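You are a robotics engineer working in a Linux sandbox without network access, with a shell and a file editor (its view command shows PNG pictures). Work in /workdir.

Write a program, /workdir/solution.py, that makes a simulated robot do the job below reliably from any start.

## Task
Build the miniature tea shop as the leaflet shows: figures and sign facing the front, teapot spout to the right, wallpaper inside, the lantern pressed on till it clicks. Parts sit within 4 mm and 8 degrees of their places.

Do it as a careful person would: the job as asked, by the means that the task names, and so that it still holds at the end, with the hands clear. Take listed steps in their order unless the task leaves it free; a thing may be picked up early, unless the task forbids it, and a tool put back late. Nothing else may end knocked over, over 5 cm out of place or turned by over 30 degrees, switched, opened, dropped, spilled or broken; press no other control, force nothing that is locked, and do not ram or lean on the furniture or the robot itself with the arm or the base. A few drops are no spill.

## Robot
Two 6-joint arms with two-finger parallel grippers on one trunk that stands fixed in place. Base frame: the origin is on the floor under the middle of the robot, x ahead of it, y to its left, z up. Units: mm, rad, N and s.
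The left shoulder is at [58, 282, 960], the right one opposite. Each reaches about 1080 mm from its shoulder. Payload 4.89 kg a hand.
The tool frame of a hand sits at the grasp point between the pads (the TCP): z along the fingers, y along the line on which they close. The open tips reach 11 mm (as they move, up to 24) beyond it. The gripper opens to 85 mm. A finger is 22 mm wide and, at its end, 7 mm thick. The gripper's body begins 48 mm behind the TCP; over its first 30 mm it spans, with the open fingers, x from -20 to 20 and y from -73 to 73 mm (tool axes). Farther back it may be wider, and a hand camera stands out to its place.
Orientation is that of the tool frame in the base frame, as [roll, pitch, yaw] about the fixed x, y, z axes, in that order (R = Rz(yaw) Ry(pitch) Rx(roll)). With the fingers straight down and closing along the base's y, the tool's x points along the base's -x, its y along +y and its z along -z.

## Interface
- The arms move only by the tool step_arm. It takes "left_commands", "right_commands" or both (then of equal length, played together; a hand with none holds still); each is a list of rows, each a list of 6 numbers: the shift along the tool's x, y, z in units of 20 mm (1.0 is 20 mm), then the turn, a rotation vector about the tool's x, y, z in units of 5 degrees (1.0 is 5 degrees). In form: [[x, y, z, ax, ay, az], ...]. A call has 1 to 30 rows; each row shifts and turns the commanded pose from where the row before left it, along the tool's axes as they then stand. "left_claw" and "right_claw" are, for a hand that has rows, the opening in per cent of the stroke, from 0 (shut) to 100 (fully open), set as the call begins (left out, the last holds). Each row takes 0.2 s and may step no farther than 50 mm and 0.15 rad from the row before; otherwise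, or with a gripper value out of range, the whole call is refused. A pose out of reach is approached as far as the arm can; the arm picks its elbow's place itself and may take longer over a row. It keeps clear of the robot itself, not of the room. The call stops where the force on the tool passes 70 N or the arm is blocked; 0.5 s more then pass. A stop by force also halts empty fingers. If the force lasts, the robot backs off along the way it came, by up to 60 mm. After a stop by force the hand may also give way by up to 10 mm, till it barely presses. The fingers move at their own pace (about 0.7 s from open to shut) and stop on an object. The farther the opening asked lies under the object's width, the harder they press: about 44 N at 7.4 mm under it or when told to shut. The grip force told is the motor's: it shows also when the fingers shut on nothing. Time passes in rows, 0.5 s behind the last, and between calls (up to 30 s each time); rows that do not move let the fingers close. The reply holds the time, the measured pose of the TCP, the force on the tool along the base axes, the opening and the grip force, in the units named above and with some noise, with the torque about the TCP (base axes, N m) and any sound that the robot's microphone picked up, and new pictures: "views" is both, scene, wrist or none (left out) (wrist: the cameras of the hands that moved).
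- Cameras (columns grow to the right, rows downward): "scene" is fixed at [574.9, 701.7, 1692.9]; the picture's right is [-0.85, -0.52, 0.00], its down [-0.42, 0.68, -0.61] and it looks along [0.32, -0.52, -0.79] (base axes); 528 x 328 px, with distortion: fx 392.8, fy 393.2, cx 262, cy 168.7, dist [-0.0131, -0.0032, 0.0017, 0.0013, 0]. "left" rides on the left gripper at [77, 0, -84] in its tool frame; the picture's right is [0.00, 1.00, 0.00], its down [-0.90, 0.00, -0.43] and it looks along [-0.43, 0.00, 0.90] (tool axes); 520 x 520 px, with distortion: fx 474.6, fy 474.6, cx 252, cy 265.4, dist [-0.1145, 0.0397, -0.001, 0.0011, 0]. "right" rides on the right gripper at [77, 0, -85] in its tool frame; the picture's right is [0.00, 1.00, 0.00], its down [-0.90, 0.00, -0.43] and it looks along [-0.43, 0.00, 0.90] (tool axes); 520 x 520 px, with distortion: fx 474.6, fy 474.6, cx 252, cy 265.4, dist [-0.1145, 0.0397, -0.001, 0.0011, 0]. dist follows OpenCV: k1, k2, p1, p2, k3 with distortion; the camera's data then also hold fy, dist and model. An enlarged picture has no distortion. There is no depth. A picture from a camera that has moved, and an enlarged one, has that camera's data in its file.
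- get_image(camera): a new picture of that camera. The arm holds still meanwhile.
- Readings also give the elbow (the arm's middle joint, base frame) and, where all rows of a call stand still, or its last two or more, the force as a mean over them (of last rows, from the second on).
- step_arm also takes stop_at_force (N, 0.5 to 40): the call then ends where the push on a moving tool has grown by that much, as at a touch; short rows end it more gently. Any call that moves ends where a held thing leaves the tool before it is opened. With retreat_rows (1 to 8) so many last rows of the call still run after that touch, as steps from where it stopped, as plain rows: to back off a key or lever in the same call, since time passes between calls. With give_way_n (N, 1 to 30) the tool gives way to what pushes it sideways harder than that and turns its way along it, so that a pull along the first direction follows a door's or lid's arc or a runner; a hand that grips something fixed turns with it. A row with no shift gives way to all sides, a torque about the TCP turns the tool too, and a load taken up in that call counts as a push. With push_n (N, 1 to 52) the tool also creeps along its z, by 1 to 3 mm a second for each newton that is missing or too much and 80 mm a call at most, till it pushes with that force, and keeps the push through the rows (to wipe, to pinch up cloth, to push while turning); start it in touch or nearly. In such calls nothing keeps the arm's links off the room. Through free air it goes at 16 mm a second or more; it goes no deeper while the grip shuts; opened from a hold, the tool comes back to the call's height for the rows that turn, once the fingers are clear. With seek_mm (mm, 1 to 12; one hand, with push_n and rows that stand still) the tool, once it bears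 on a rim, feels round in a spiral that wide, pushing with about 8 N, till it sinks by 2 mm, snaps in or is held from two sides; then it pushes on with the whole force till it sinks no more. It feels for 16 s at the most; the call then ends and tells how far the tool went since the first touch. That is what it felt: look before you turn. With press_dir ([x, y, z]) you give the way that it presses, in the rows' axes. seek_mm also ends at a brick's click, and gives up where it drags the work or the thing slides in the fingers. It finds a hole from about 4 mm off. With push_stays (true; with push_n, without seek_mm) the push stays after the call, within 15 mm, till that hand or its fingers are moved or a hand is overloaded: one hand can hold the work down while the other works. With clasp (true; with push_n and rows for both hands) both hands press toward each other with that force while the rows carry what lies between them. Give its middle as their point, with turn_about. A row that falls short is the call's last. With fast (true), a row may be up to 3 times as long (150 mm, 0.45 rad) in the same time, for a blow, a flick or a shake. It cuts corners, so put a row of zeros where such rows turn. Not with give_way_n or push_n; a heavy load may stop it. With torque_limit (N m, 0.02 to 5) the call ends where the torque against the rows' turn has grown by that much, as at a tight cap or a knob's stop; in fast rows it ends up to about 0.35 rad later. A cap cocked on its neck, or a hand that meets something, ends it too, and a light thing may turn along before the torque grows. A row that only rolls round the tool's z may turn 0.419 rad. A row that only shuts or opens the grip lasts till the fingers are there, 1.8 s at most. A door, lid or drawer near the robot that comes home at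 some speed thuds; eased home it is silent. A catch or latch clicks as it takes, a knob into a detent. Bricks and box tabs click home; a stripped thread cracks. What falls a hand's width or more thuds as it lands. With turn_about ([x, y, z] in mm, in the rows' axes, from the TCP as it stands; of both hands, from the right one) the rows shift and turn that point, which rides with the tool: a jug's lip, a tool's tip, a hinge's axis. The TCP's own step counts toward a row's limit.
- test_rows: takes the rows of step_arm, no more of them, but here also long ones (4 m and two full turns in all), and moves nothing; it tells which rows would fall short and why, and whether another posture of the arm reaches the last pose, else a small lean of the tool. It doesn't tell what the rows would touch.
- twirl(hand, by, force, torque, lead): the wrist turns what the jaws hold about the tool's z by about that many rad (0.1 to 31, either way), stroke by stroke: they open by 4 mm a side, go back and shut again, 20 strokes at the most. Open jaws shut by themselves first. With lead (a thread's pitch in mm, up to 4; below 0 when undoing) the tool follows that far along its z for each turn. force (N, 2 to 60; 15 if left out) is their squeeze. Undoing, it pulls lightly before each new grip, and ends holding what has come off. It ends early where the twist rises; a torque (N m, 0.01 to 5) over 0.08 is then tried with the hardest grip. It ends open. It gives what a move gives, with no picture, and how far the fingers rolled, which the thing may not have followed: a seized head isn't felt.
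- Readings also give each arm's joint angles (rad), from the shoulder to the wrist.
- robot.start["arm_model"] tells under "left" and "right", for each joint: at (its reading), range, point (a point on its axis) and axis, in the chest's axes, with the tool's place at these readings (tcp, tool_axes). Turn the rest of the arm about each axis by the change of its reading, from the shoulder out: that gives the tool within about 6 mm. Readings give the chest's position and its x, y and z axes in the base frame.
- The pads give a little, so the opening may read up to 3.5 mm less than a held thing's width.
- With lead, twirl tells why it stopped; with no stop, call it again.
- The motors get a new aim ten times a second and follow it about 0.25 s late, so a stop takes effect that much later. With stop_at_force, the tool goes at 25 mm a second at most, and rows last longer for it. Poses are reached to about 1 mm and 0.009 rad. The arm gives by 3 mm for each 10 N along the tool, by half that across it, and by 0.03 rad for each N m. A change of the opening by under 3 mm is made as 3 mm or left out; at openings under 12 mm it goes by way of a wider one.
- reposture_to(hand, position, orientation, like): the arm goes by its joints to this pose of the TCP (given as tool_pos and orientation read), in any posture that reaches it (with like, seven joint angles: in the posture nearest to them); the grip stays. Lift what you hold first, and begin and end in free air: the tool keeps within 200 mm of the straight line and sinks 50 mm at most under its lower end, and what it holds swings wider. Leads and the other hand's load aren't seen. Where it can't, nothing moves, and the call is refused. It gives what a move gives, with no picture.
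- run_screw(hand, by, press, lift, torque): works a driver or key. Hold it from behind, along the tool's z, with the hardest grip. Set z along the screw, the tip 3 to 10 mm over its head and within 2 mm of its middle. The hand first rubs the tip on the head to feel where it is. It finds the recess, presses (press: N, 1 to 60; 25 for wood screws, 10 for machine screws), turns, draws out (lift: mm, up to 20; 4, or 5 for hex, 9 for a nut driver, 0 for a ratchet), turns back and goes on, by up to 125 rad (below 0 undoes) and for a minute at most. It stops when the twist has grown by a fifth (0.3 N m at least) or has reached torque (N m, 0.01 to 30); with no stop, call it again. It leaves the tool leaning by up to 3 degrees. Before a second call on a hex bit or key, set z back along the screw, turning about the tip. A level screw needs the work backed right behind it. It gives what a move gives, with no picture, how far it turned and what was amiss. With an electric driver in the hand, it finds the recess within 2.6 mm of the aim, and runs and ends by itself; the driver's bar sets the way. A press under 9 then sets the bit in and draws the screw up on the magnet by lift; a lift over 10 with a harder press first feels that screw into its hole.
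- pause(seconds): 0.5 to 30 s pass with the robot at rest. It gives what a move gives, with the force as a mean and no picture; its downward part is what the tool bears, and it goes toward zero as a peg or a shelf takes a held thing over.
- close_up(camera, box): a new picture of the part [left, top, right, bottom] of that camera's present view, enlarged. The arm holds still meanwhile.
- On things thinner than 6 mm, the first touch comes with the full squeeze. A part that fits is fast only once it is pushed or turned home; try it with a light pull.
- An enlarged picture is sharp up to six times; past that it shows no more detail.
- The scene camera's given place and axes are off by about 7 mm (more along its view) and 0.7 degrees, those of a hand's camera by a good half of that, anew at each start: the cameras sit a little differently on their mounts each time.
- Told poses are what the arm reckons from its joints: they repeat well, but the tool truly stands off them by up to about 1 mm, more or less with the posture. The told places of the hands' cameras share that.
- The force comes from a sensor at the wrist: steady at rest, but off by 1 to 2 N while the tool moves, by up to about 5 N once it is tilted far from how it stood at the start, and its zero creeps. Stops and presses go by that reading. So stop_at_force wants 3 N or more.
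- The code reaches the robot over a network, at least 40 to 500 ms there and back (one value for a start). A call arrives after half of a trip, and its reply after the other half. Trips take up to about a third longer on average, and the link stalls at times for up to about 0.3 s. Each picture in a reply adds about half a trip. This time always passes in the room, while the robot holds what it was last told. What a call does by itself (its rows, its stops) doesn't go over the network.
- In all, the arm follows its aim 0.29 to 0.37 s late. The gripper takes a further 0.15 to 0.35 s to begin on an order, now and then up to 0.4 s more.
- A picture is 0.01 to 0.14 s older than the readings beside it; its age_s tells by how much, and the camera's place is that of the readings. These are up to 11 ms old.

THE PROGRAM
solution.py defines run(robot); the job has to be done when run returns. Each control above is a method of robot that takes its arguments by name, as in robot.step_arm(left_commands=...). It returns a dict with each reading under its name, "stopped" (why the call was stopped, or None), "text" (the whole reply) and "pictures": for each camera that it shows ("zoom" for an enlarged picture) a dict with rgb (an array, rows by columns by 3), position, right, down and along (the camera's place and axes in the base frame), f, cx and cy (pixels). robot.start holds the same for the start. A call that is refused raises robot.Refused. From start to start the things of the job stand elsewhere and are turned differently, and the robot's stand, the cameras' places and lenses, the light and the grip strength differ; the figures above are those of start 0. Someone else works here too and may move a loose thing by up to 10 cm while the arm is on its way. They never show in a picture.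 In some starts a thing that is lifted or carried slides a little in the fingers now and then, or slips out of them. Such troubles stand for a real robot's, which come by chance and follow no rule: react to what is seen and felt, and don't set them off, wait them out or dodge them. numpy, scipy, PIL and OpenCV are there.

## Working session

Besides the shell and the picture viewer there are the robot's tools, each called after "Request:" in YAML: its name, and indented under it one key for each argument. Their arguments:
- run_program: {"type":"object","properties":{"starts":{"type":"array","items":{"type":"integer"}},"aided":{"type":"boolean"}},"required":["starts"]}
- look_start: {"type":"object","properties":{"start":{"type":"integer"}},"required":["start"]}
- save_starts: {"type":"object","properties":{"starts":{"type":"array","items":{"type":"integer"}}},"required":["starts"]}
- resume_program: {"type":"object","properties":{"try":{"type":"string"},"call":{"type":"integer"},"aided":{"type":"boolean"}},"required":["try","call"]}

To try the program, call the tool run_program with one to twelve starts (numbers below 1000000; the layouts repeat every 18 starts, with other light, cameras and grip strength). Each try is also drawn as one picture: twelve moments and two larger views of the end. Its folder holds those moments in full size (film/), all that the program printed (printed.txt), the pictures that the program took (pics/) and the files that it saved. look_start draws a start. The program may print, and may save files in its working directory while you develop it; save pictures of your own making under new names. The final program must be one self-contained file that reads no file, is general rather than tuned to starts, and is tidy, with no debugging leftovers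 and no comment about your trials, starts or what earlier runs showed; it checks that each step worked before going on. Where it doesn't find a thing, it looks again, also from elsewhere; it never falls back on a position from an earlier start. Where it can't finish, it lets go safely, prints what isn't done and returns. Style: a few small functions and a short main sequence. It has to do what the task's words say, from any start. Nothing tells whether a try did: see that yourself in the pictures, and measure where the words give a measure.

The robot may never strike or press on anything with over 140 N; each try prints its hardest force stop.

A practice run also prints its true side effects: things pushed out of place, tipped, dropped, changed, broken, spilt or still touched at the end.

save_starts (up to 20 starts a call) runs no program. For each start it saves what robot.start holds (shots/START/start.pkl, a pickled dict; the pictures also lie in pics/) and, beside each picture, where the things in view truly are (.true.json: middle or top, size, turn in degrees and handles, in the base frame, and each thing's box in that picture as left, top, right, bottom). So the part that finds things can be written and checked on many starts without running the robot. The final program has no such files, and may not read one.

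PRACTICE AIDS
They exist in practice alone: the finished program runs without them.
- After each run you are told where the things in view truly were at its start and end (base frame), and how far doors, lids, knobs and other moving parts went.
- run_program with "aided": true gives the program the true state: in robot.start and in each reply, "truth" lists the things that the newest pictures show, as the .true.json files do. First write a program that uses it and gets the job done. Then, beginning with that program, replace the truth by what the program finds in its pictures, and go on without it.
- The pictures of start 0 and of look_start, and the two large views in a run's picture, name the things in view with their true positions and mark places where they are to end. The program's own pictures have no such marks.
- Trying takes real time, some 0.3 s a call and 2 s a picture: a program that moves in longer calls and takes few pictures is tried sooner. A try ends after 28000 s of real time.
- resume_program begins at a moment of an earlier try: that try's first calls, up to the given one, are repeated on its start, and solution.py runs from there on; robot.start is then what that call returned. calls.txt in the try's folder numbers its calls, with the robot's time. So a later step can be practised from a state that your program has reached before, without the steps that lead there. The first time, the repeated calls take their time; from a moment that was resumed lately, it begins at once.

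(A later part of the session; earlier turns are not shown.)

```bash
cd /workdir; sed -n 520,1010p solution.py
```

```text
    best = (np.arange(len(pixels)), merit.argmax(1))
    fine = 0.5 * (before - after)[best] / np.minimum((before - 2 * here + after)[best], -1e-6)
    return np.where(merit[best] > 0, offsets[3:-3][best[1]] + fine, np.nan)


def match_edges(view, pieces, at, others, reach):
    """Model points, normals and the picture's edge points that belong to them; and how many were sought."""
    own = outlines(view, [piece for piece in pieces if not piece.vague], at)
    marks = edge_marks(view, own, others) if own else [[]]
    if not len(marks[0]):
        return np.zeros((0, 3)), np.zeros((0, 2)), np.zeros((0, 2)), 0
    points, pixels, normals, steps = marks
    offsets = edge_offsets(view, pixels, normals, steps, reach)
    hit = ~np.isnan(offsets)
    return apply(inv(at), points[hit]), normals[hit], (pixels + offsets[:, None] * normals)[hit], len(hit)


def misses(view, matches, at, camera=None):
    points, normals, found, _ = matches
    return ((view.project(apply(at, points), camera)[0] - found) * normals).sum(1)


def fit(sights, pieces, at, freedom, pivot=None):
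    """Moves a model onto the edges in the sights, pairs of a view and the other outlines in it.

    freedom tells how far it is likely to be off along and about the axes of pivot.
    Returns the place, the share of the model's edges that were found, and their number.
    """
    pivot, freedom = at if pivot is None else pivot, np.asarray(freedom, float)
    rest, change = inv(pivot) @ at, np.zeros(6)
    for reach in (11, 6, 3, 2):
        matches = [match_edges(view, pieces, pivot @ twist(change) @ rest, others, reach) for view, others in sights]

        def errors(six):
            moved = pivot @ twist(six) @ rest
            return np.concatenate([misses(view, m, moved) for (view, _), m in zip(sights, matches)])

        error = errors(change)
        slopes = np.array([(errors(change + 0.01 * unit) - error) / 0.01 for unit in np.eye(6)]).T * freedom
        scaled, start = np.zeros(6), change / np.maximum(freedom, 1e-9)
        for width in np.array([1, 0.6, 0.4, 0.3, 0.25, 0.25]) * reach:
            weights = 0.25 / (width ** 2 + (error + slopes @ scaled) ** 2) ** 2 * width ** 2
            scaled = -np.linalg.solve(slopes.T * weights @ slopes + np.eye(6), slopes.T * weights @ error + start)
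        change = change + scaled * freedom
    found = int((np.abs(errors(change)) < 1.2).sum())
    return pivot @ twist(change) @ rest, found / max(sum(m[3] for m in matches), 1), found


def colour_share(sights, pieces, at):
    """The share of a model's visible pixels that have about the expected colour."""
    agreement = [np.zeros(1)]
    for view, others in sights:
        own = outlines(view, pieces, at)
        labels, tones = paint(own + others)
        mine = (labels >= 0) & (labels < len(own)) & view.shown
        expected = tones[labels[mine]]
        play = 0.12 + 0.4 * np.linalg.norm(expected - TONES['table'], axis=1)
        agreement.append(np.exp(-((view.raw_tones[mine] - view.eye.cast - expected) ** 2).sum(1) / play ** 2))
    return np.concatenate(agreement).mean()


@dataclass
class Fit:
    """Where a model fits, how well (0 to 1), and on how many edge points."""
    at: np.ndarray
    merit: float
    count: int


def fit_upright(sights, thing, at, play=10.0):
    """Fits a thing that may have been shifted and turned, but neither raised nor tilted."""
    turn = 0 if SYMMETRY[thing.kind] == 0 else 1.5 * play
    at, share, count = fit(sights, thing.pieces, at, (play, play, 0, 0, 0, turn), upright(at, at[2, 3]))
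    colours = 0.5 if thing.fallen else colour_share(sights, thing.pieces, at)  # they differ with the light on a face
    return Fit(at, share * colours * min(count / 25, 1), count)


def table_map(sights, colours, height):
    """The table from above at this height: positive where the colours show, negative where the table does."""
    grid = np.array([[CELL, 0, AREA[0][0]], [0, CELL, AREA[1][0]], [0, 0, TABLE + height], [0, 0, 1]])
    size = tuple(int((high - low) / CELL) for low, high in AREA)
    total = 0
    for view, others in sights:
        tones = view.raw_tones - view.eye.cast
        width = np.clip(0.6 * np.linalg.norm(TONES[colours[0]] - TONES['table']), 0.1, 0.3)
        likeness = [np.exp(-((tones - TONES[name]) ** 2).sum(2) / width ** 2) for name in ('table', *colours)]
        clear = cv2.erode((view.shown & (paint(others)[0] < 0)).astype(np.float32), np.ones((15, 15)))
        lens = np.array([[view.f, 0, SIDE / 2], [0, view.f, SIDE / 2], [0, 0, 1]])
        total += cv2.warpPerspective(np.dstack([(np.max(likeness[1:], 0) - likeness[0]) * clear, clear]),
                                     lens @ inv(view.camera)[:3] @ grid, size,
                                     flags=cv2.INTER_LINEAR | cv2.WARP_INVERSE_MAP)
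    return total[..., 0] / np.maximum(total[..., 1], 1)


def candidates(sights, kind, count):
    """The likeliest places of a kind of thing, by the colour and the outline of its top."""
    colours, height, *half = TOPS[kind]
    evidence = table_map(sights, colours, height)
    rim = 6 + half[0] / 15
    span = int((np.hypot(half[0], half[-1]) + rim) / CELL) + 2
    x, y = np.meshgrid(*[np.arange(-span, span + 1) * CELL] * 2)
    yaws, scores = np.arange(0, 180, 250 / half[0]) if len(half) == 2 else [0], []
    for yaw in yaws:
        c, s = np.cos(np.radians(yaw)), np.sin(np.radians(yaw))
        outside = (np.maximum(abs(c * x + s * y) - half[0], abs(c * y - s * x) - half[1]) if len(half) == 2
                   else np.hypot(x, y) - half[0])
        inner, outer = outside < 0, (outside >= 0) & (outside < rim)
        scores.append(cv2.filter2D(evidence, -1, inner / inner.sum() - 0.7 * outer / outer.sum(),
                                   borderType=cv2.BORDER_CONSTANT))
    best, which, places = np.max(scores, 0), np.argmax(scores, 0), []
    for _ in range(count):
        row, column = np.unravel_index(best.argmax(), best.shape)
        places.append(place(AREA[0][0] + column * CELL, AREA[1][0] + row * CELL, TABLE - FOOT.get(kind, 0),
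                            yaws[which[row, column]]))
        cv2.circle(best, (int(column), int(row)), int(max(half[-1] / 2, 25) / CELL), -9, -1)
    return places


def best_of(fits):
    return max(fits, key=lambda found: found.merit * found.count)


def shelves_first(sights, at):
    """The dresser's place, turned if need be so that its front is the side with the many-coloured cups."""
    vote = 0
    for (view, others), side in product(sights, (1, -1)):
        spots = apply(at, list(product(range(-20, 21, 2), [-12 * side], range(30, 67, 2))))
        own, pixels, toward = outlines(view, MODELS['dresser'], at), view.pixels(spots), view.camera[:3, 3] - spots[0]
        shown = np.isin(paint(own + others)[0][pixels], range(len(own))) & view.shown[pixels]
        facing = -side * at[:3, 1] @ toward / np.linalg.norm(toward)
        if facing > 0.15 and shown.mean() > 0.4:
            hues = view.raw_tones[pixels][shown, :2]
            odd = np.mean(np.linalg.norm(hues - np.median(hues, 0), axis=1) > 0.2)
            vote += side * facing * shown.mean() * np.sign(odd - 0.05)
    return at @ place(yaw=180 * (vote < 0))


def fit_any_way_round(sights, thing, *places):
    """The best fit at these places, over the ways in which the thing may be turned."""
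    if thing.kind == 'dresser':
        found = best_of(fit_upright(sights, thing, at @ place(shift)) for at, shift in product(places, (0, -12, 12)))
        return fit_upright(sights, thing, shelves_first(sights, found.at))
    oblong = len(TOPS[thing.kind]) == 4
    turns = [0] if SYMMETRY[thing.kind] < 360 else range(0, 360, 180 if oblong else 30)
    back = 60 if thing.kind == 'full rack' else 0  # a full rack is spotted by its long wall
    return best_of(fit_upright(sights, thing, at @ place(yaw=turn) @ place(shift, -back))
                   for at, turn, shift in product(places, turns, (0, -12, 12) if oblong else (0,)))


def detect(views, sought, known):
    """Seeks things on the table among the known ones, and gives each that it finds its place."""
    sights, fits, kinds = sights_of(views, known), [], [thing.kind for thing in sought]
    for kind in sorted(set(kinds)):
        for at in candidates(sights, kind, 2 + kinds.count(kind)):
            fits.append((kind, fit_any_way_round(sights, Thing(kind), at)))
    for kind, found in sorted(fits, key=lambda entry: -entry[1].merit):
        taken = any(np.linalg.norm((thing.at - found.at)[:2, 3]) < 20 for thing in known + sought if thing.known)
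        waiting = [thing for thing in sought if thing.kind == kind and not thing.known]
        if found.merit > CONVINCING and waiting and not taken:
            waiting[0].at = found.at


def spot_floor(views):
    """The floor's place in the one view that shows it best, since the views may still disagree; or None."""
    found = best_of(fit_any_way_round([sight], Thing('floor'), *candidates([sight], 'floor', 2))
                    for sight in sights_of(views, []))
    return found.at if found.merit > CONVINCING else None


def learn_cast(eye, views):
    """The table fills most of these views, and its colour is known."""
    eye.cast = np.median(np.vstack([view.raw_tones[view.shown][::7] for view in views]), 0) - TONES['table']


def learn_mount(eye, views, floor, offsets=(0,)):
    """Finds how the camera sits from views of the chequered floor, which may show off by the offsets.

    Returns the floor's place.
    """
    pieces, matched = MODELS['floor'], []
    starts = [floor @ place(x, y) for x, y in product(offsets, repeat=2)]
    for view in views:
        sights = sights_of([view], [])
        at, share, _ = max((fit(sights, pieces, start, (8, 8, 5, 1, 1, 2)) for start in starts), key=lambda f: f[2])
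        if share > 0.6:
            matched.append((view, match_edges(view, pieces, at, sights[0][1], 2)))
    if len(matched) < 3:
        raise Trouble('the floor does not show well enough to check the camera')

    def errors(values):
        at = floor @ place(*values[6:8], 0, values[8])
        missed = np.concatenate([misses(view, m, at, view.told @ twist(values[:6])) for view, m in matched])
        return np.r_[missed / (1 + (missed / 0.7) ** 2) ** 0.25, values[:6] / (1, 1, 1, 0.2, 0.2, 0.2)]

    values = least_squares(errors, np.zeros(9)).x
    if np.mean(abs(errors(values)) > 1) > 0.2:
        raise Trouble('the views of the floor disagree')
    eye.mount = twist(values[:6])
    return floor @ place(*values[6:8], 0, values[8])


# ---------------------------------------------------------------- finding what has fallen

@lru_cache(None)
def skin(kind, count):
    """Points spread over a model's surface, their normals, the names of their colours, and the area of each."""
    hulls = [(piece.colour, ConvexHull(piece.points)) for piece in MODELS[kind] if not piece.normal]
    corners = np.vstack([hull.points[hull.simplices] for _, hull in hulls])
    areas = np.cumsum(np.linalg.norm(np.cross(*(corners[:, 1:] - corners[:, :1]).transpose(1, 0, 2)), axis=1))
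    chosen = np.searchsorted(areas, (np.arange(count) + 0.5) * areas[-1] / count)
    points = np.einsum('nk,nkc->nc', np.random.default_rng(0).dirichlet((1, 1, 1), count), corners[chosen])
    normals = np.vstack([hull.equations[:, :3] for _, hull in hulls])[chosen]
    colours = np.array([colour for colour, hull in hulls for _ in hull.simplices], object)[chosen]
    for piece in (piece for piece in MODELS[kind] if piece.normal):
        inside = (points > piece.points.min(0) - 0.6) & (points < piece.points.max(0) + 0.6)
        colours[inside.all(1) & (normals @ piece.normal > 0.9)] = piece.colour
    return points, normals, colours, areas[-1] / count / 2


def novelty(view, known, colours, area):
    """For each colour a picture: positive where it shows unexpectedly, negative where bare ground shows."""
    def likeness(tones, hue, shade):
        return np.exp(-(((smooth - tones) / (hue, hue, shade)) ** 2).sum(2))

    smooth = cv2.medianBlur(view.raw_tones, 5)
    labels, tones = paint(scenery(view, known))
    ground = paint(outlines(view, patch('table', (600, 1060), area[1] + (-50, 50), (TABLE,), None), place()))[0] >= 0
    wanted, expected = view.shown & (ground | (labels >= 0)), tones[labels]
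    for same in [wanted & (expected[..., 2] == value) for value in np.unique(expected[wanted, 2])]:
        expected[same] = np.median(smooth[same], 0)
    odd = cv2.morphologyEx(1 - likeness(expected, 0.045, 0.5), cv2.MORPH_OPEN, np.ones((5, 5)))
    bare = paint(scenery(view, [thing for thing in known if thing.kind not in FOOT]))[0] < 0
    return wanted * np.float32([odd * likeness(TONES[colour] + view.eye.cast, 0.25, 0.5) * (0.4 + 0.6 * bare)
                                - 1.5 * (1 - odd) * bare for colour in colours])


def likely_places(views, kind, known, area):
    """Places in an area, turned any way, at which a kind of thing would explain what is new in the views."""
    random, middle, terrain = np.random.default_rng(0), middle_of(kind), Terrain(known)
    points, normals, colours, _ = skin(kind, 130)
    names, layer = np.unique(colours, return_inverse=True)
    maps, points = [novelty(view, known, names, area) for view in views], points - middle

    def scores(turns, centres):
        if len(turns) > 1000:
            return np.r_[scores(turns[:1000], centres[:1000]), scores(turns[1000:], centres[1000:])]
        spots, facing = (np.float32(v @ turns.as_matrix().transpose(0, 2, 1)) for v in (points, normals))
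        centres[:, 2] = np.maximum(centres[:, 2], TABLE - spots[..., 2].min(1))
        spots += centres[:, None]
        total = -((terrain.heights(spots)[0] - spots[..., 2]) / 12).clip(0, 1).sum(1)
        for view, evidence in zip(views, maps):
            toward = view.camera[:3, 3] - centres
            weights = (facing @ np.float32(toward / np.linalg.norm(toward, axis=1)[:, None])[..., None])[..., 0]
            total += (evidence[(layer, *view.pixels(spots))] * weights.clip(0)).sum(1)
        return total

    turns = Rotation.random(30000, random)
    centres = random.uniform(*np.vstack([area, (TABLE, TABLE + 160)]).T, (400000, 3))
    shown = sum(evidence.max(0)[view.pixels(centres)] for view, evidence in zip(views, maps))
    centres = centres[np.argsort(-shown)[np.geomspace(100, len(centres), len(turns)).astype(int) - 100]]
    best = np.argsort(-scores(turns, centres))
    for spread in np.geomspace(25, 1.5, 14):
        top = np.abs(turns[best].as_matrix()[:, 2]).argmax(1)
        best = np.concatenate([best[top == axis][:int(6 + 4 * spread)] for axis in range(3)])
        changes = random.normal(0, spread, (len(best), 40, 6)) * random.uniform(0.2, 1, (len(best), 40, 1))
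        changes[:, 0] = 0
        parents, changes = np.repeat(best, 40), changes.reshape(-1, 6)
        turns = Rotation.from_rotvec(1.5 * changes[:, 3:], degrees=True) * turns[parents]
        centres = centres[parents] + changes[:, :3]
        merits = scores(turns, centres).reshape(-1, 40)
        best = (merits.argmax(1) + 40 * np.arange(len(merits)))[np.argsort(-merits.max(1))]
    return [twist(np.r_[centres[i], turns[i].as_rotvec(degrees=True)]) @ place(*-middle) for i in best]


def fit_fallen(views, kind, known, area, *guesses):
    """The best fit in an area, or at a guess, for a thing that may lie or lean in any way."""
    def fit_freely(at, play):
        turn = 0 if SYMMETRY[kind] == 0 else play
        at, share, count = fit(sights, posed(kind, at), at, (play,) * 5 + (turn,), at @ middle)
        spots = apply(at, skin(kind, 130)[0])
        buried = np.mean(terrain.heights(spots)[0] - spots[:, 2] > 3)
        bonus = count // 4 if lean_of(at) < 3 else 0  # a plain back looks the same upside down
        return Fit(at, 0.5 * share * min(count / 25, 1) * np.clip(1.7 - 2 * buried, 0, 1), count + bonus)

    sights, terrain, middle, starts = sights_of(views, known), Terrain(known), place(*middle_of(kind)), []
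    for at in (*guesses, *likely_places(views, kind, known, area)):
        for flip in (place(), place(yaw=180), place(pitch=180), place(roll=180)):
            start = at @ middle @ flip
            if len(starts) < 40 and all(np.linalg.norm(untwist(inv(other) @ start)) > 10 for other in starts):
                starts.append(start)
    best = best_of(fit_freely(start @ inv(middle), 8) for start in starts)
    rolls = [place(roll=roll) for roll in range(0, 360, 45)]
    for nudge in rolls + [twist(six) for six in np.random.default_rng(0).normal(0, 3, (16, 6))]:
        best = best_of([best, fit_freely(best.at @ middle @ nudge @ inv(middle), 4)])
    return best


# ---------------------------------------------------------------- arms

DOWN = place(pitch=180)
SHOULDER = np.array([60.0, 420.0, 960.0])  # where the left arm's first two axes meet
STROKE = 85.0
STILL = [0.0] * 6


def hand_pose(x, y, z, yaw, tilt, roll=0.0):
    """Fingers down and camera toward -x, then tilted about the closing line (tips toward +x), then turned."""
    return place(x, y, z, yaw, -tilt, roll) @ DOWN


def posture(side, poses):
    """For tool poses: the spare reach, the wrist's bend, the last joint's angle, the bearing, and the joints.

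    These are the points where the arm's middle line bends, from the wrist back to the elbow.
    """
    mirror = np.array([1, side, 1])
    axes = poses[:, :3, :3] * mirror * mirror[:, None]
    wrist = poses[:, :3, 3] * mirror - SHOULDER - 242 * axes[:, :, 2]
    bearing = np.arctan2(wrist[:, 1], wrist[:, 0]) + np.arcsin(134 / np.hypot(wrist[:, 0], wrist[:, 1]).clip(134))
    ahead = np.c_[np.cos(bearing), np.sin(bearing), 0 * bearing]
    link = np.cross(axes[:, :, 2], np.cross((0, 0, 1), ahead))
    bend = np.linalg.norm(link, axis=1)
    link /= bend[:, None]
    end = wrist - 100 * link
    roll = np.arctan2(-(link * axes[:, :, 1]).sum(1), -(link * axes[:, :, 0]).sum(1))
    forearm = (end * ahead).sum(1) + 1j * end[:, 2]  # its end, outward and upward in the arm's plane
    span = np.abs(forearm)
    elbow = 425 * forearm / span * np.exp(1j * np.arccos(((span ** 2 + 425 ** 2 - 392 ** 2) / 850 / span).clip(-1, 1)))
    joints = [wrist, end] + [np.c_[point.real[:, None] * ahead[:, :2], point.imag] for point in (forearm, elbow)]
    return 817 - span, bend, roll, bearing, (np.stack(joints, 1) + SHOULDER) * mirror


def underside(side, poses):
    """For tool poses: points on the lower side of the wrist and the forearm."""
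    joints = posture(side, poses)[-1]
    line = np.vstack([np.linspace(joints[:, i], joints[:, i + 1], count) for i, count in enumerate((4, 5, 12))])
    shell = np.vstack([(0, 0, -60)] + [ring(radius, z, count=10) for radius, z in ((18, -57), (34, -48), (46, -32))])
    return (line.swapaxes(0, 1)[:, :, None] + shell).reshape(len(poses), -1, 3)


class Arm:
    def __init__(self, robot, name):
        self.robot, self.name, self.side = robot, name, 1 if name == 'left' else -1
        self.eye, self.reply, self.base = Eye(), robot.start, SHOULDER[:2] * (1, self.side)
        self.aim, self.heard, self.tare = self.tool, [], 0.0
        self.swing = 640.0  # how far to its side the forearm may go, since the table may stand by a wall

    def reading(self, name):
        return np.array(self.reply[f'{self.name}_{name}'], float)

    @property
    def tool(self):
        roll, pitch, yaw = np.degrees(self.reading('orientation'))
        return place(*self.reading('tool_pos'), yaw, pitch, roll)

    @property
    def opening(self):
        return float(self.reading('opening'))

    def distance(self, pose):
        return np.linalg.norm((self.tool - pose)[:3, 3])

    def reaches(self, poses, spare, roll_limit):
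        reach, bend, roll, _, joints = posture(self.side, poses)
        return ((reach > spare) & (reach < 600) & (bend > 0.35) & (np.abs(roll) < roll_limit)
                & (joints[:, 2, 1] * self.side < self.swing) & (joints[:, 2, 2] > TABLE + 115))

    def send(self, rows, opening=None, **options):
        """Plays the rows. Returns why they were stopped, or None."""
        if opening is not None:
            options[f'{self.name}_claw'] = float(np.clip(100 * opening / STROKE, 0, 100))
        for first in range(0, len(rows), 30):
            try:
                self.reply = self.robot.step_arm(**{f'{self.name}_commands': rows[first:first + 30]}, **options)
            except self.robot.Refused as refusal:
                self.aim = self.tool
                raise Trouble(f'a move of the {self.name} hand was refused ({refusal})') from refusal
            self.heard += [line for line in self.reply['text'].splitlines() if 'heard' in line]
            if self.reply['stopped']:
                break
        return self.reply['stopped']

    def follow(self, poses, **options):
        poses = [self.aim] + list(poses)
        rows = [(untwist(inv(a) @ b) / (20, 20, 20, 5, 5, 5)).tolist() for a, b in zip(poses, poses[1:])]
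        stopped = self.send(rows + [STILL], **options)
        astray = self.distance(poses[-1]) > 5 or np.linalg.norm(untwist(inv(self.tool) @ poses[-1])[3:]) > 1
        self.aim = self.tool if stopped or astray else poses[-1]
        return stopped

    def coordinates(self, pose):
        """The arguments of hand_pose, with the yaw counted as far round as the last joint has to turn."""
        roll, pitch, yaw = Rotation.from_matrix((pose @ DOWN)[:3, :3]).as_euler('xyz', degrees=True)
        _, _, last, bearing, _ = posture(self.side, pose[None])
        about = self.side * np.degrees(last + bearing)[0]
        return np.r_[pose[:3, 3], about + wrap(yaw - about), -pitch, roll]

    def path(self, corners, step):
        """Poses along straight lines between poses, drawn in toward the shoulder where the reach ends."""
        corners, poses = [self.coordinates(corner) for corner in corners], []
        for a, b in zip(corners, corners[1:]):
            count = int(max(np.linalg.norm((b - a)[:3]) / step, np.linalg.norm((b - a)[3:]) / 7)) + 1
            poses += [hand_pose(*point) for point in np.linspace(a, b, count + 1)[1:]]
        poses = np.array(poses)
        for _ in range(3):
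            inward = self.base - poses[:, :2, 3]
            lack = (3 - posture(self.side, poses)[0]).clip(0)
            poses[:, :2, 3] += inward * (lack / np.linalg.norm(inward, axis=1))[:, None]
        return poses

    def go(self, goal, step=30.0, **options):
        return self.follow(self.path([self.aim, goal], step), **options)

    def settle(self, goal, points=((0, 0, 0),), tolerance=0.6, tries=3):
        """Nudges the hand until the points, given in the tool's frame, are as near as that to where they belong."""
        for _ in range(tries):
            if np.linalg.norm(apply(self.tool, points) - apply(goal, points), axis=1).max() < tolerance:
                break
            self.aim = goal @ twist(0.6 * untwist(inv(goal) @ self.tool))
            self.go(goal)

    def lift(self, height, **options):
        return self.go(backed(self.aim, height), **options)

    def press(self, force, **options):
        """Pushes straight down."""
        self.send([STILL] * 4, push_n=force, press_dir=(-self.aim[2, :3]).tolist(), **options)
        self.aim = self.tool

    def grip(self, opening):
        self.send([STILL] * 3, opening)

    def look(self):
        picture = self.robot.get_image(camera=self.name)['pictures'][self.name]
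        return View(picture, self.eye, self.tool, self.opening)


# ---------------------------------------------------------------- planning

HOVER = 60.0  # how far over a grip or a seat the hand stops to look
ROOM = ((200, 1400), (-900, 1000))  # the part of the room that the height map covers
CAMERA, SIGHT = np.array([77, 0, -84.5]), np.array([-0.43, 0, 0.903])  # in the tool's frame
TILTS = (0, 12, -12, 20, -20, 28, -28, 35, -35, -38, 42, -42)


@dataclass
class Hold:
    """A way to hold a thing: its width there, the pads' contact in it, and how far from the tips that lies."""
    width: float
    z: float
    depth: float
    yaws: tuple = tuple(range(0, 360, 5))
    spots: tuple = ((0, 0),)
    lowest: float = 2.5  # the least height of the pads
    cost: float = 0.0


ALONG, ACROSS = (0, 180), (90, 270)  # yaws at which the fingers close along a thing's y, and along its x


def near(yaws, spread):
    return tuple((yaw + turn) % 360 for turn in sorted(range(-spread, spread + 1, 10), key=abs) for yaw in yaws)


def head_holds(z):
    return [Hold(36, z, 8, near(ACROSS, 20)), Hold(36, z, 8, near(ACROSS, 50), cost=1)]


ROUGH = 6  # the cost of a hold that serves only to bring a thing nearer
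BY_A_PEG = Hold(8, 36, 6, spots=((-38, 0), (38, 0)), lowest=32.5, cost=ROUGH)
HOLDS = {
    'urn': [Hold(30, 30, 12)], 'cat': head_holds(38), 'rabbit': head_holds(38), 'frog': head_holds(37),
    'dresser': [Hold(52, 58, 14, ACROSS), Hold(24, 58, 14, ALONG)],
    'counter': [Hold(32, 26, 8, ALONG, tuple((x, 0) for x in (0, -30, 30, -36, 36, -42, 42))), BY_A_PEG],
    'cake': [Hold(26, 10, 7)], 'stool': [Hold(26, 10, 7)], 'table': [Hold(44, 32, 8)],
    'teapot': [Hold(24, 10, 7, near(ALONG, 10)), Hold(24, 10, 7, near(ALONG, 40), cost=1)],
    'plant pot': [Hold(32, 20, 8)], 'lamp post': [Hold(17, 65, 10)], 'bush': [Hold(34, 9, 6)],
    'lantern': [Hold(28, 11, 7)], 'lamp': [Hold(28, 77, 7)], 'sign': [Hold(5, 32, 14, ALONG)],
    'long wall': [Hold(8, 104, 19, ALONG, tuple((x, 0) for x in range(-40, 41, 20)))],
    'short wall': [Hold(8, 110, 19, ALONG), Hold(8, 120, 14, ALONG, cost=2.5)],
    'awning': [Hold(52, 6, 4.5, ALONG, lowest=2)],
    'floor': [Hold(8, 6, 4.5, ALONG, ((0, 6),), 2), Hold(40, 6, 4.5, ACROSS, ((0, 6),), 2, cost=0.3)]}


@dataclass
class Plan:
    """Who takes a thing how, and where it goes; grip is the tool's place in the thing's frame."""
    cost: float
    arm: Arm
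    width: float
    grip: np.ndarray
```

```bash
cd /workdir; sed -n 1310,1760p solution.py
```

```text
    return place(*-(corners.min(0) + corners.max(0))[:2] / 2, -corners[:, 2].min()) @ attitude


# ---------------------------------------------------------------- the job

@dataclass(eq=False)
class Step:
    """A part and its seat on the floor or the awning.

    engage is how far it slides on; rise, how high it comes in; berth, how far in front of the seat it comes down.
    """
    kind: str
    seat: np.ndarray
    engage: float = 9.0
    rise: float = HOVER
    berth: float = 0.0
    on: str = 'floor'


FURNISHINGS = [
    Step('urn', place(80, 54)), Step('cat', place(0, 52)), Step('dresser', place(-78, 55)),
    Step('counter', place(0, 6)), Step('cake', place(38, 6, 31)), Step('teapot', place(-38, 6, 31)),
    Step('stool', place(-108, -60)), Step('table', place(-62, -60)), Step('stool', place(-16, -60)),
    Step('frog', place(-108, -60, 18)), Step('rabbit', place(-16, -60, 18)),
    Step('plant pot', place(52, -64)), Step('lamp post', place(112, -64)),
    Step('bush', place(52, -64, 31)), Step('lantern', place(112, -64, 67))]
LAMP = Step('lamp', place(112, -64))  # the post, once the lantern has clicked onto it
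WALLS = [Step('long wall', place(0, 82, -14), 14, 100), Step('short wall', place(-126, 42, -14, 90), 14, 100, 20),
         Step('short wall', place(126, 42, -14, -90), 14, 100, 20)]
AWNING, SIGN = Step('awning', place(0, 42, 112), 10, 40), Step('sign', place(0, 0, -2), 12, 40, on='awning')
STEPS = FURNISHINGS + [LAMP] + WALLS + [AWNING, SIGN]
SURVEY = {'right': ((860, -390, 540, 155, -25), (860, -130, 540, 175, -25), (950, -200, 480, 10, 12)),
          'left': ((860, 450, 540, -150, -25), (860, 170, 540, -170, -25), (960, 380, 520, 0, 20))}
TRIES = 8
PROBES = (0, 0, 1.5, -1.5, 0, 3, -3)  # where a seat is tried, across the thing
DROPS = (0, 5, 10, 15)  # how far a thing may have slid down between the pads
ROLLING = ('cat', 'frog', 'rabbit', 'teapot')  # what has a front and may roll between the pads


@dataclass
class Load:
    """A thing in a hand: its place in the tool's frame, and where a free fit to the hand's picture puts it."""
    thing: Thing
    held: np.ndarray
    seen: np.ndarray


class Workshop:
    def __init__(self, robot):
        self.right, self.left = self.arms = Arm(robot, 'right'), Arm(robot, 'left')
        self.floor, self.rack = Thing('floor'), Thing('rack')
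        self.things = ([self.floor, self.rack] + [Thing(step.kind) for step in FURNISHINGS + [AWNING]]
                       + [Thing(kind, place(x, y, -RACK_SLOT), self.rack) for kind, x, y in RACKED])
        self.fitted, self.table = {}, None

    def others(self, *but):
        return [thing for thing in self.things if thing.known and thing not in but]

    def loose(self, *kinds):
        """The parts that are not yet in the shop, of these kinds or of all."""
        parts = [thing for thing in self.things[2:] if thing not in self.fitted.values()]
        return [thing for thing in parts if thing.kind in kinds or not kinds]

    def undone(self, steps):
        return [step for step in steps if step not in self.fitted and self.loose(step.kind)]

    def support(self, step):
        return next(thing for thing in self.things if thing.kind == step.on)

    # ---- moving about

    def travel(self, arm, goal, load=None, opening=None):
        """Goes up, across everything on the table, and down."""
        points, carried = hand_points(round(arm.opening if opening is None else opening)), load and load.thing
        if load:
            points = np.vstack([points, apply(load.held, cage(carried.kind))])
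        level = max(arm.aim[2, 3], goal[2, 3])
        ends = [raised(pose, level - pose[2, 3]) for pose in (arm.aim, goal)]
        dip = Terrain(self.others(carried), wary=True).depths(arm.path(ends, 8), points, arm)[-1].max()
        up, over = (raised(pose, max(0, dip + (25 if load else 15))) for pose in ends)
        end = over if load else goal
        stopped = arm.follow(arm.path([arm.aim, up, up, over, over, end], 35), opening=opening)
        if not stopped and arm.distance(end) < 100 and arm.distance(goal) > 5:
            stopped = arm.go(goal, step=10, stop_at_force=7)
        if stopped:
            raise Trouble(f'the {arm.name} hand was stopped on its way ({stopped})')
        if arm.distance(goal) > 10:
            raise Blocked(f'the {arm.name} hand did not get through')

    def park(self, arm):
        pose = hand_pose(480, 540 * arm.side, 1080, 0, 0)
        if arm.distance(pose) > 20:
            self.travel(arm, pose)

    def partner(self, arm):
        return self.left if arm is self.right else self.right

    def nearest_arm(self, point):
        return min(self.arms, key=lambda arm: np.linalg.norm(arm.base - point[:2]))

    # ---- looking

    def sights(self, views, thing):
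        return sights_of(views, self.others(thing))

    def views_of(self, arm, target, distance, yaws, count, tilt=0, aside=False):
        """Up to count pictures of a point, with the hand near the first of the yaws that the arm can manage.

        With aside the other hand stays over the point, and this one has to keep its tilt.
        """
        if not aside:
            self.park(self.partner(arm))
        terrain = Terrain(self.others())
        tilts = sorted(TILTS + (50, 58), key=lambda other: abs(other - tilt))[:3 if aside else None]
        poses = [viewpoint(arm, target, distance, near([yaw * arm.side], 20), tilts, terrain) for yaw in yaws]
        views = []
        for pose in sorted([pose for pose in poses if pose is not None][:count], key=lambda p: arm.coordinates(p)[3]):
            with suppress(Blocked):
                self.travel(arm, pose, opening=STROKE)
                views.append(arm.look())
        if aside:
            self.park(arm)
        return views

    def overview(self, arm):
        self.park(self.partner(arm))
        views = []
        for x, y, distance, yaw, tilt in SURVEY[arm.name]:
            self.travel(arm, hand_pose(x, y, TABLE, yaw, tilt) @ place(*-(CAMERA + distance * SIGHT)), opening=STROKE)
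            views.append(arm.look())
        learn_cast(arm.eye, views[:2])
        return views

    def seek(self, things, views):
        """Finds those of the things whose places are not known, from closer by if the views do not show them."""
        for spot in [None] * 2 + [(x, y, TABLE) for y in (-380, -130, 120, 400) for x in (730, 950)]:
            missing = [thing for thing in things if not thing.known and not thing.base]
            if spot and missing:
                views = self.views_of(self.nearest_arm(spot), spot, 380, (0, -150, -60, 60), 2)
            full = Thing('full rack')
            if self.rack in missing and len(self.loose(*SUNK)) == len(RACKED):
                missing[missing.index(self.rack)] = full
            detect(views, missing, self.others())
            self.rack.local = full.local if full.known else self.rack.local
        missing = [thing.kind for thing in things if not thing.known]
        if missing:
            raise Trouble(f'not found: {", ".join(missing)}')

    def survey(self):
        """Finds the floor, checks both cameras on it, and then finds all else."""
        self.right.eye, self.left.eye = Eye(), Eye()
        views = self.overview(self.right) + self.overview(self.left)
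        self.floor.local = spot_floor(views)
        self.seek([self.floor], views)
        for arm in (self.left, self.right):
            far = self.views_of(arm, self.floor.at[:3, 3], 330, (20, -70, -165, 90, -115), 3)
            self.floor.at = learn_mount(arm.eye, far, self.floor.at, (-15, -5, 5, 15))
            close = self.views_of(arm, self.floor.at[:3, 3], 190, (0, -90, -170, 80, -45, -130), 4)
            self.floor.at = learn_mount(arm.eye, far + close, self.floor.at)
            views += far
        self.seek(self.things, views)
        for thing in self.loose(*SUNK):
            thing.at = fit_any_way_round(self.sights(views, thing), thing, thing.at).at
        self.table = outline_of(*map(footprint, self.things))
        for arm in self.arms:
            arm.swing = max(arm.swing, (self.table[:, 1] * arm.side).max() + 225)

    def take_stock(self):
        """Looks the table over and finds whatever is no longer where it was."""
        views = self.overview(self.right) + self.overview(self.left)
        if self.floor.known:  # its chequer fits in more than one place
            places = [self.floor.at] + candidates(sights_of(views, []), 'floor', 3)
            found = fit_any_way_round(self.sights(views, self.floor), self.floor, *places)
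            self.floor.local = found.at if found.merit > PLAUSIBLE else None
        for thing in [self.rack] + self.loose():
            if thing.fallen:
                thing.lose(thing.at)
            elif thing.known and thing.base is self.rack:
                self.find_lean(thing, views)
            elif thing.known and not thing.base and not self.refit(thing, views):
                thing.lose()
        self.seek([self.floor, self.rack], views)
        dropped = [thing for thing in self.loose() if thing.clue is not None]
        for thing in dropped:
            self.hunt(thing)
        detect(views, [thing for thing in self.loose() if not thing.known and thing not in dropped], self.others())
        for thing in self.loose():
            if not thing.known:
                guesses = candidates(self.sights(views, thing), thing.kind, 2)
                thing.lose(fit_fallen(views, thing.kind, self.others(), self.area, *guesses).at)
                self.hunt(thing)
        self.seek(self.things, views)

    def find_lean(self, thing, views):
        """A knock or a jolt may leave a thing leaning in its slot of the rack."""
        leans = [thing.at] + [upright(thing.at, thing.at[2, 3]) @ place(roll=roll) for roll in (-6, 0, 6)]
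        thing.at = best_of(fit_upright(self.sights(views, thing), thing, at, 0.1) for at in leans).at

    def check_shop(self):
        """Makes sure that the fitted parts still sit; one that does so vouches for those under it."""
        middle, knocked = apply(self.floor.at, (0, 0, 40)), []
        sound = [thing for thing in self.loose('awning') if thing.base]
        views = self.views_of(self.nearest_arm(middle), middle, 380, (0, -120, 120, -180, -60, 60), 4)
        views = self.anchored(views, self.floor, self.floor.at, self.others(self.floor))
        if len(views) < 2:
            raise Trouble('the shop does not show well enough to check it')
        for step, thing in sorted(self.fitted.items(), key=lambda entry: -entry[1].at[2, 3]):
            at, share, _ = fit(self.sights(views, thing), thing.pieces, thing.at, leeway(thing.kind))
            if share > 0.22 and sits(thing.kind, at, thing.at, 4, 6.5):
                sound.append(thing)
            elif not any(distance_to(footprint(a), b.middle) < 0 for other in sound
                         for a, b in permutations([other, thing])):
                knocked.append(self.fitted.pop(step))
        for thing in knocked:
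            thing.lose(thing.at)
        if knocked:
            raise Trouble(f'out of place: {", ".join(thing.kind for thing in knocked)}')

    def review(self):
        """Finds everything anew, sets right what has fallen or been moved, and checks what has been built."""
        self.fitted = {step: thing for step, thing in self.fitted.items() if thing.base}
        self.take_stock()
        self.stand_up()
        if self.loose():
            self.fetch_floor()
        if self.fitted:
            self.check_shop()

    @property
    def area(self):
        return np.c_[self.table.min(0) - 40, self.table.max(0) + 40]

    def homes(self, kind):
        """The places in the shop and in the rack that are made for a kind of thing."""
        seats = [(self.support(step), step.seat) for step in STEPS if step.kind == kind]
        seats += [(self.rack, place(x, y, -RACK_SLOT)) for racked, x, y in RACKED if racked == kind]
        return [base.at @ seat for base, seat in seats if base.known]

    def hunt(self, thing):
        """Looks round its clue for a thing that may have fallen over, first widely and then from close by."""
        at, views = thing.clue, []
        thing.lose()
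        for distance, scope, top, least in ((360, 160, 70, PLAUSIBLE), (viewing_distance(thing.kind), 60, 170, TRACED)):
            spot = apply(at, middle_of(thing.kind)).clip(*np.vstack([self.area, (TABLE, TABLE + top)]).T)
            views += self.views_of(self.nearest_arm(spot), spot, distance, (0, -120, 120, -180, -60, 60), 4)
            area = np.add.outer(spot[:2], (-scope, scope)).clip(self.area[:, :1], self.area[:, 1:])
            found = views and fit_fallen(views, thing.kind, self.others(), area, at, *self.homes(thing.kind))
            if not found or found.merit < least:
                return
            at = found.at
        thing.at = at
        self.lodge(thing)

    def lodge(self, thing):
        """Notes whether a thing that was found stands on the table, in the rack or at the level of its seat."""
        at, thin = thing.at, thing.kind in SUNK
        levels = [(self.support(step), step.seat[2, 3], 5 if thin else 8) for step in STEPS if step.kind == thing.kind]
        for base, level, lean in levels + [(self.rack, -RACK_SLOT, 25)] * thin + [(None, TABLE, 8)]:
            if base and not (base.known and distance_to(footprint(base), at[:2, 3]) < 0):
                continue
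            local = inv(base.at) @ at if base else at
            if lean_of(local) < lean and abs(local[2, 3] - level) < 3:
                askew = base is self.rack and lean_of(local) > 2
                thing.local, thing.base = local if askew else upright(local, level), base

    def refit(self, thing, views):
        """Corrects a thing's place by the views. Tells whether it is there."""
        found = fit_upright(self.sights(views, thing), thing, thing.at, 4)
        if found.merit > PLAUSIBLE:
            thing.at = found.at
        return found.merit > PLAUSIBLE

    def study(self, thing):
        """Looks at a thing from several sides to tell just where it is and which way it faces."""
        middle, distance = apply(thing.at, corners_of(thing.kind).mean(0)), viewing_distance(thing.kind)
        tilt = 20 if thing.kind == 'dresser' else 0  # its shelves do not show from above
        views = self.views_of(self.nearest_arm(middle), middle, distance, (0, -120, 120, -180, -60, 60), 3, tilt)
        if thing.base and views:
            self.refit(thing.base, views)
            views = self.anchored(views, thing.base, thing.base.at, self.others(thing.base))
        sights = self.sights(views, thing)
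        found = views and fit_any_way_round(sights, thing, thing.at)
        if not found or found.merit < PLAUSIBLE:
            thing.lose(thing.at if thing.base else None)
            raise Trouble(f'the {thing.kind} is not where it should be')
        thing.at = fit(sights, thing.pieces, found.at, (2, 2, 3, 0.7, 2, 2))[0] if thing.base else found.at
        for part in self.loose():
            if part.base is thing is self.rack:
                self.find_lean(part, views)
                self.refit(part, views)

    def orient(self, thing):
        """Makes sure which way a part faces, where that matters."""
        if SYMMETRY[thing.kind] and thing.base is not self.rack:
            self.study(thing)

    def locate(self, view, support, others):
        """The place at which the floor, the rack or the awning shows in a view, or None."""
        at, share, _ = fit(sights_of([view], others), support.pieces, support.at, (3, 3, 1, 0.15, 0.15, 1))
        return at if share > 0.45 else None

    def anchored(self, views, support, at, others):
        """Those views that show the support, with their cameras shifted so that it shows at the given place."""
        result = []
        for view in views:
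            shown = self.locate(view, support, others)
            if shown is not None:
                view.told = at @ inv(shown) @ view.told
                result.append(view)
        return result

    # ---- taking and putting

    def still_there(self, thing, view):
        """Corrects a thing's place by a view from above. The sign shows only edge-on; its base may vouch for it."""
        planned = thing.at
        shows = self.refit(thing, [view]) or thing.kind == 'sign' and thing.base and self.refit(thing.base, [view])
        return shows and np.linalg.norm((thing.at - planned)[:2, 3]) < 6

    def seize(self, thing, plan):
        """Closes the fingers on a thing where it stands."""
        arm, planned = plan.arm, thing.at
        self.park(self.partner(arm))
        self.travel(arm, plan.away(planned @ plan.grip, HOVER), opening=plan.width + 12)
        there = self.still_there(thing, arm.look())
        if thing.fallen and not there:  # it may lie hidden from here
            thing.at = planned
        elif not there:
            if thing.base:
                thing.lose(thing.at)
            raise Trouble(f'the {thing.kind} is not where it was')
        pose = thing.at @ plan.grip
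        arm.go(plan.away(pose, 35))
        arm.tare = arm.reading('force')[2]
        if arm.go(pose, step=5, stop_at_force=6):
            thing.lose(thing.at)
            raise Trouble(f'something is in the way to the {thing.kind}')
        arm.settle(pose)
        if thing.kind == 'counter' and plan.width == BY_A_PEG.width:  # it is so short that the tips feel for its foot
            arm.lift(-8, step=1, stop_at_force=4)
        arm.grip(0)
        if not holds(plan):
            thing.lose(thing.at)
            self.let_go(plan)
            raise Trouble(f'the fingers did not close on the {thing.kind}')

    def in_hand(self, views, tool, thing, held, drops=DROPS):
        """Fits a thing that may have slid between the pads. Returns its place in the tool's frame."""
        sights = sights_of(views, self.others(thing), behind=True)
        pieces, pivot = posed(thing.kind, tool @ held), upright(tool, tool[2, 3])
        freedom, fits = (3, 0.4, 3, 0.15, 3, 4 if thing.kind in ROLLING else 0.25), []
        for drop, way in product(drops, {(0, 0, -1), tuple(tool[:3, 2].round(1))}):
            at, share, _ = fit(sights, pieces, place(*np.multiply(drop, way)) @ tool @ held, freedom, pivot)
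            fits.append((share * colour_share(sights, pieces, at) - 0.08 * (drop > 0), at))
        return inv(tool) @ max(fits, key=lambda entry: entry[0])[1]

    def take(self, thing, plan):
        """Lifts a seized thing, and notes how it sits in the fingers."""
        arm, view = plan.arm, plan.arm.look()
        squared = twist(untwist(inv(arm.tool) @ thing.at @ plan.grip) * (1, 0, 1, 0, 1, 0)) @ inv(plan.grip)
        sights = sights_of([view], self.others(thing), behind=True)
        freedom = np.array([1.5, 1.5, 0, 0, 0, 4 * (SYMMETRY[thing.kind] > 0)]) * (not thing.fallen)
        held = inv(arm.tool) @ fit(sights, thing.pieces, arm.tool @ squared, freedom)[0]
        load = Load(thing, held, self.in_hand([view], arm.tool, thing, held, (0,)))
        pull_free(arm, load)
        if arm.lift(HOVER - 16, step=15) or not holds(plan):
            raise Trouble(f'the {thing.kind} slipped out of the fingers')
        return load

    def inspect(self, arm, load, support, from_aside):
        """Checks on the load, which may have slid, and on what it is to stand on. Returns the latter's place."""
        view, thing = arm.look(), load.thing
        carried = Thing(thing.kind, arm.tool @ load.held)
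        around = self.others(support, thing) + [carried]
        at = self.locate(view, support, around)
        if at is None and support is self.rack:  # the load may hide its few edges
            at = support.at
        if at is None:
            raise Trouble(f'the {support.kind} is not where it was')
        support.at = upright(at, support.at[2, 3])
        if thing.kind not in SUNK or arm.opening > 12:  # else the hand's own camera sees it only edge-on
            seen = self.in_hand([view], arm.tool, thing, load.seen)
            if not sits(thing.kind, seen, load.seen, 1.8, 3):
                load.held, load.seen = seen @ inv(load.seen) @ load.held, seen
        if from_aside or thing.kind in SUNK:
            other, middle = self.partner(arm), apply(carried.at, corners_of(thing.kind).mean(0) / 2)
            yaws = sorted((-45, -10, -80), key=lambda yaw: -abs(wrap(yaw * other.side - yaw_of(arm.tool), 180)))
            views = self.anchored(self.views_of(other, middle, 400, yaws, 2, 35, aside=True), support, at, around)
            load.held = self.in_hand(views, arm.tool, thing, load.held) if views else load.held
        return at

    def lower(self, arm, load, goal, engage):
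        """Slides the load onto its seat, feeling for it if need be. Tells whether it got there."""
        pose = goal @ inv(load.held)
        if not arm.go(raised(pose, engage + 3), step=10, stop_at_force=7):
            arm.settle(raised(pose, engage + 3), apply(load.held, foot_of(load.thing.kind)))
            arm.go(raised(pose, -12), step=1.5, stop_at_force=6)
        if engage and arm.tool[2, 3] - pose[2, 3] > 3:
            arm.press(10, seek_mm=4)
        return arm.tool[2, 3] - pose[2, 3] < (4.5 if engage else 20)

    def let_go(self, plan):
        arm = plan.arm
        arm.grip(plan.width + 8)
        arm.go(plan.away(arm.aim, 20), step=7)
        arm.go(plan.away(arm.aim, HOVER - 20))

    def deliver(self, load, plan, goal, support=None, engage=0.0, berth=0.0):
        """Brings the load to the goal, which lies on the table or on a support."""
        arm, seat = plan.arm, support and inv(support.at) @ goal
        hover = support.at @ place(y=-berth) @ seat if support else goal
        self.travel(arm, raised(hover @ inv(load.held), engage + 24), load)
        for again, shift in enumerate(PROBES):
            if support:
                goal = self.inspect(arm, load, support, again) @ place(*shift * seat[:3, 1] * (1, 1, 0)) @ seat
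            arrived = holds(plan) and self.lower(arm, load, goal, engage)
            if not holds(plan):
                raise Trouble(f'the {load.thing.kind} slipped out of the fingers')
            if arrived:
                return
            arm.lift((goal @ inv(load.held) - arm.aim)[2, 3] + engage + 25, step=4)
        raise Trouble(f'the {load.thing.kind} does not go into its place')

    def put_back(self, load, plan):
        """Returns a load to where it was taken from; failing that, sets it down under the hand."""
        thing, arm = load.thing, plan.arm
        try:
            self.deliver(load, plan, thing.at, thing.base, RACK_SLOT if thing.base else 0)
        except Trouble:
            if still_holds(plan):
                arm.lift(-3 * HOVER, step=5, stop_at_force=5)
        thing.lose(arm.tool @ load.held)
        self.let_go(plan)

    def trace(self, thing, arm):
        """Finds out just how a thing lies that the arm has left."""
        with suppress(Blocked):
            self.travel(arm, raised(arm.aim, 100))
        thing.lose(thing.at)
        self.hunt(thing)
        if not thing.known:
            raise Trouble(f'the {thing.kind} is not where it was put')

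    def confirm(self, thing, arm):
        """Makes sure that a thing stands where it was put: at a glance if it is round, else from several sides."""
        meant = thing.local
        if lean_of(meant) > 45 or thing.base is self.rack:
            return self.trace(thing, arm)
        if SYMMETRY[thing.kind] or not (self.refit(thing, [arm.look()]) and sits(thing.kind, thing.local, meant)):
            thing.local = meant
            self.study(thing)
```

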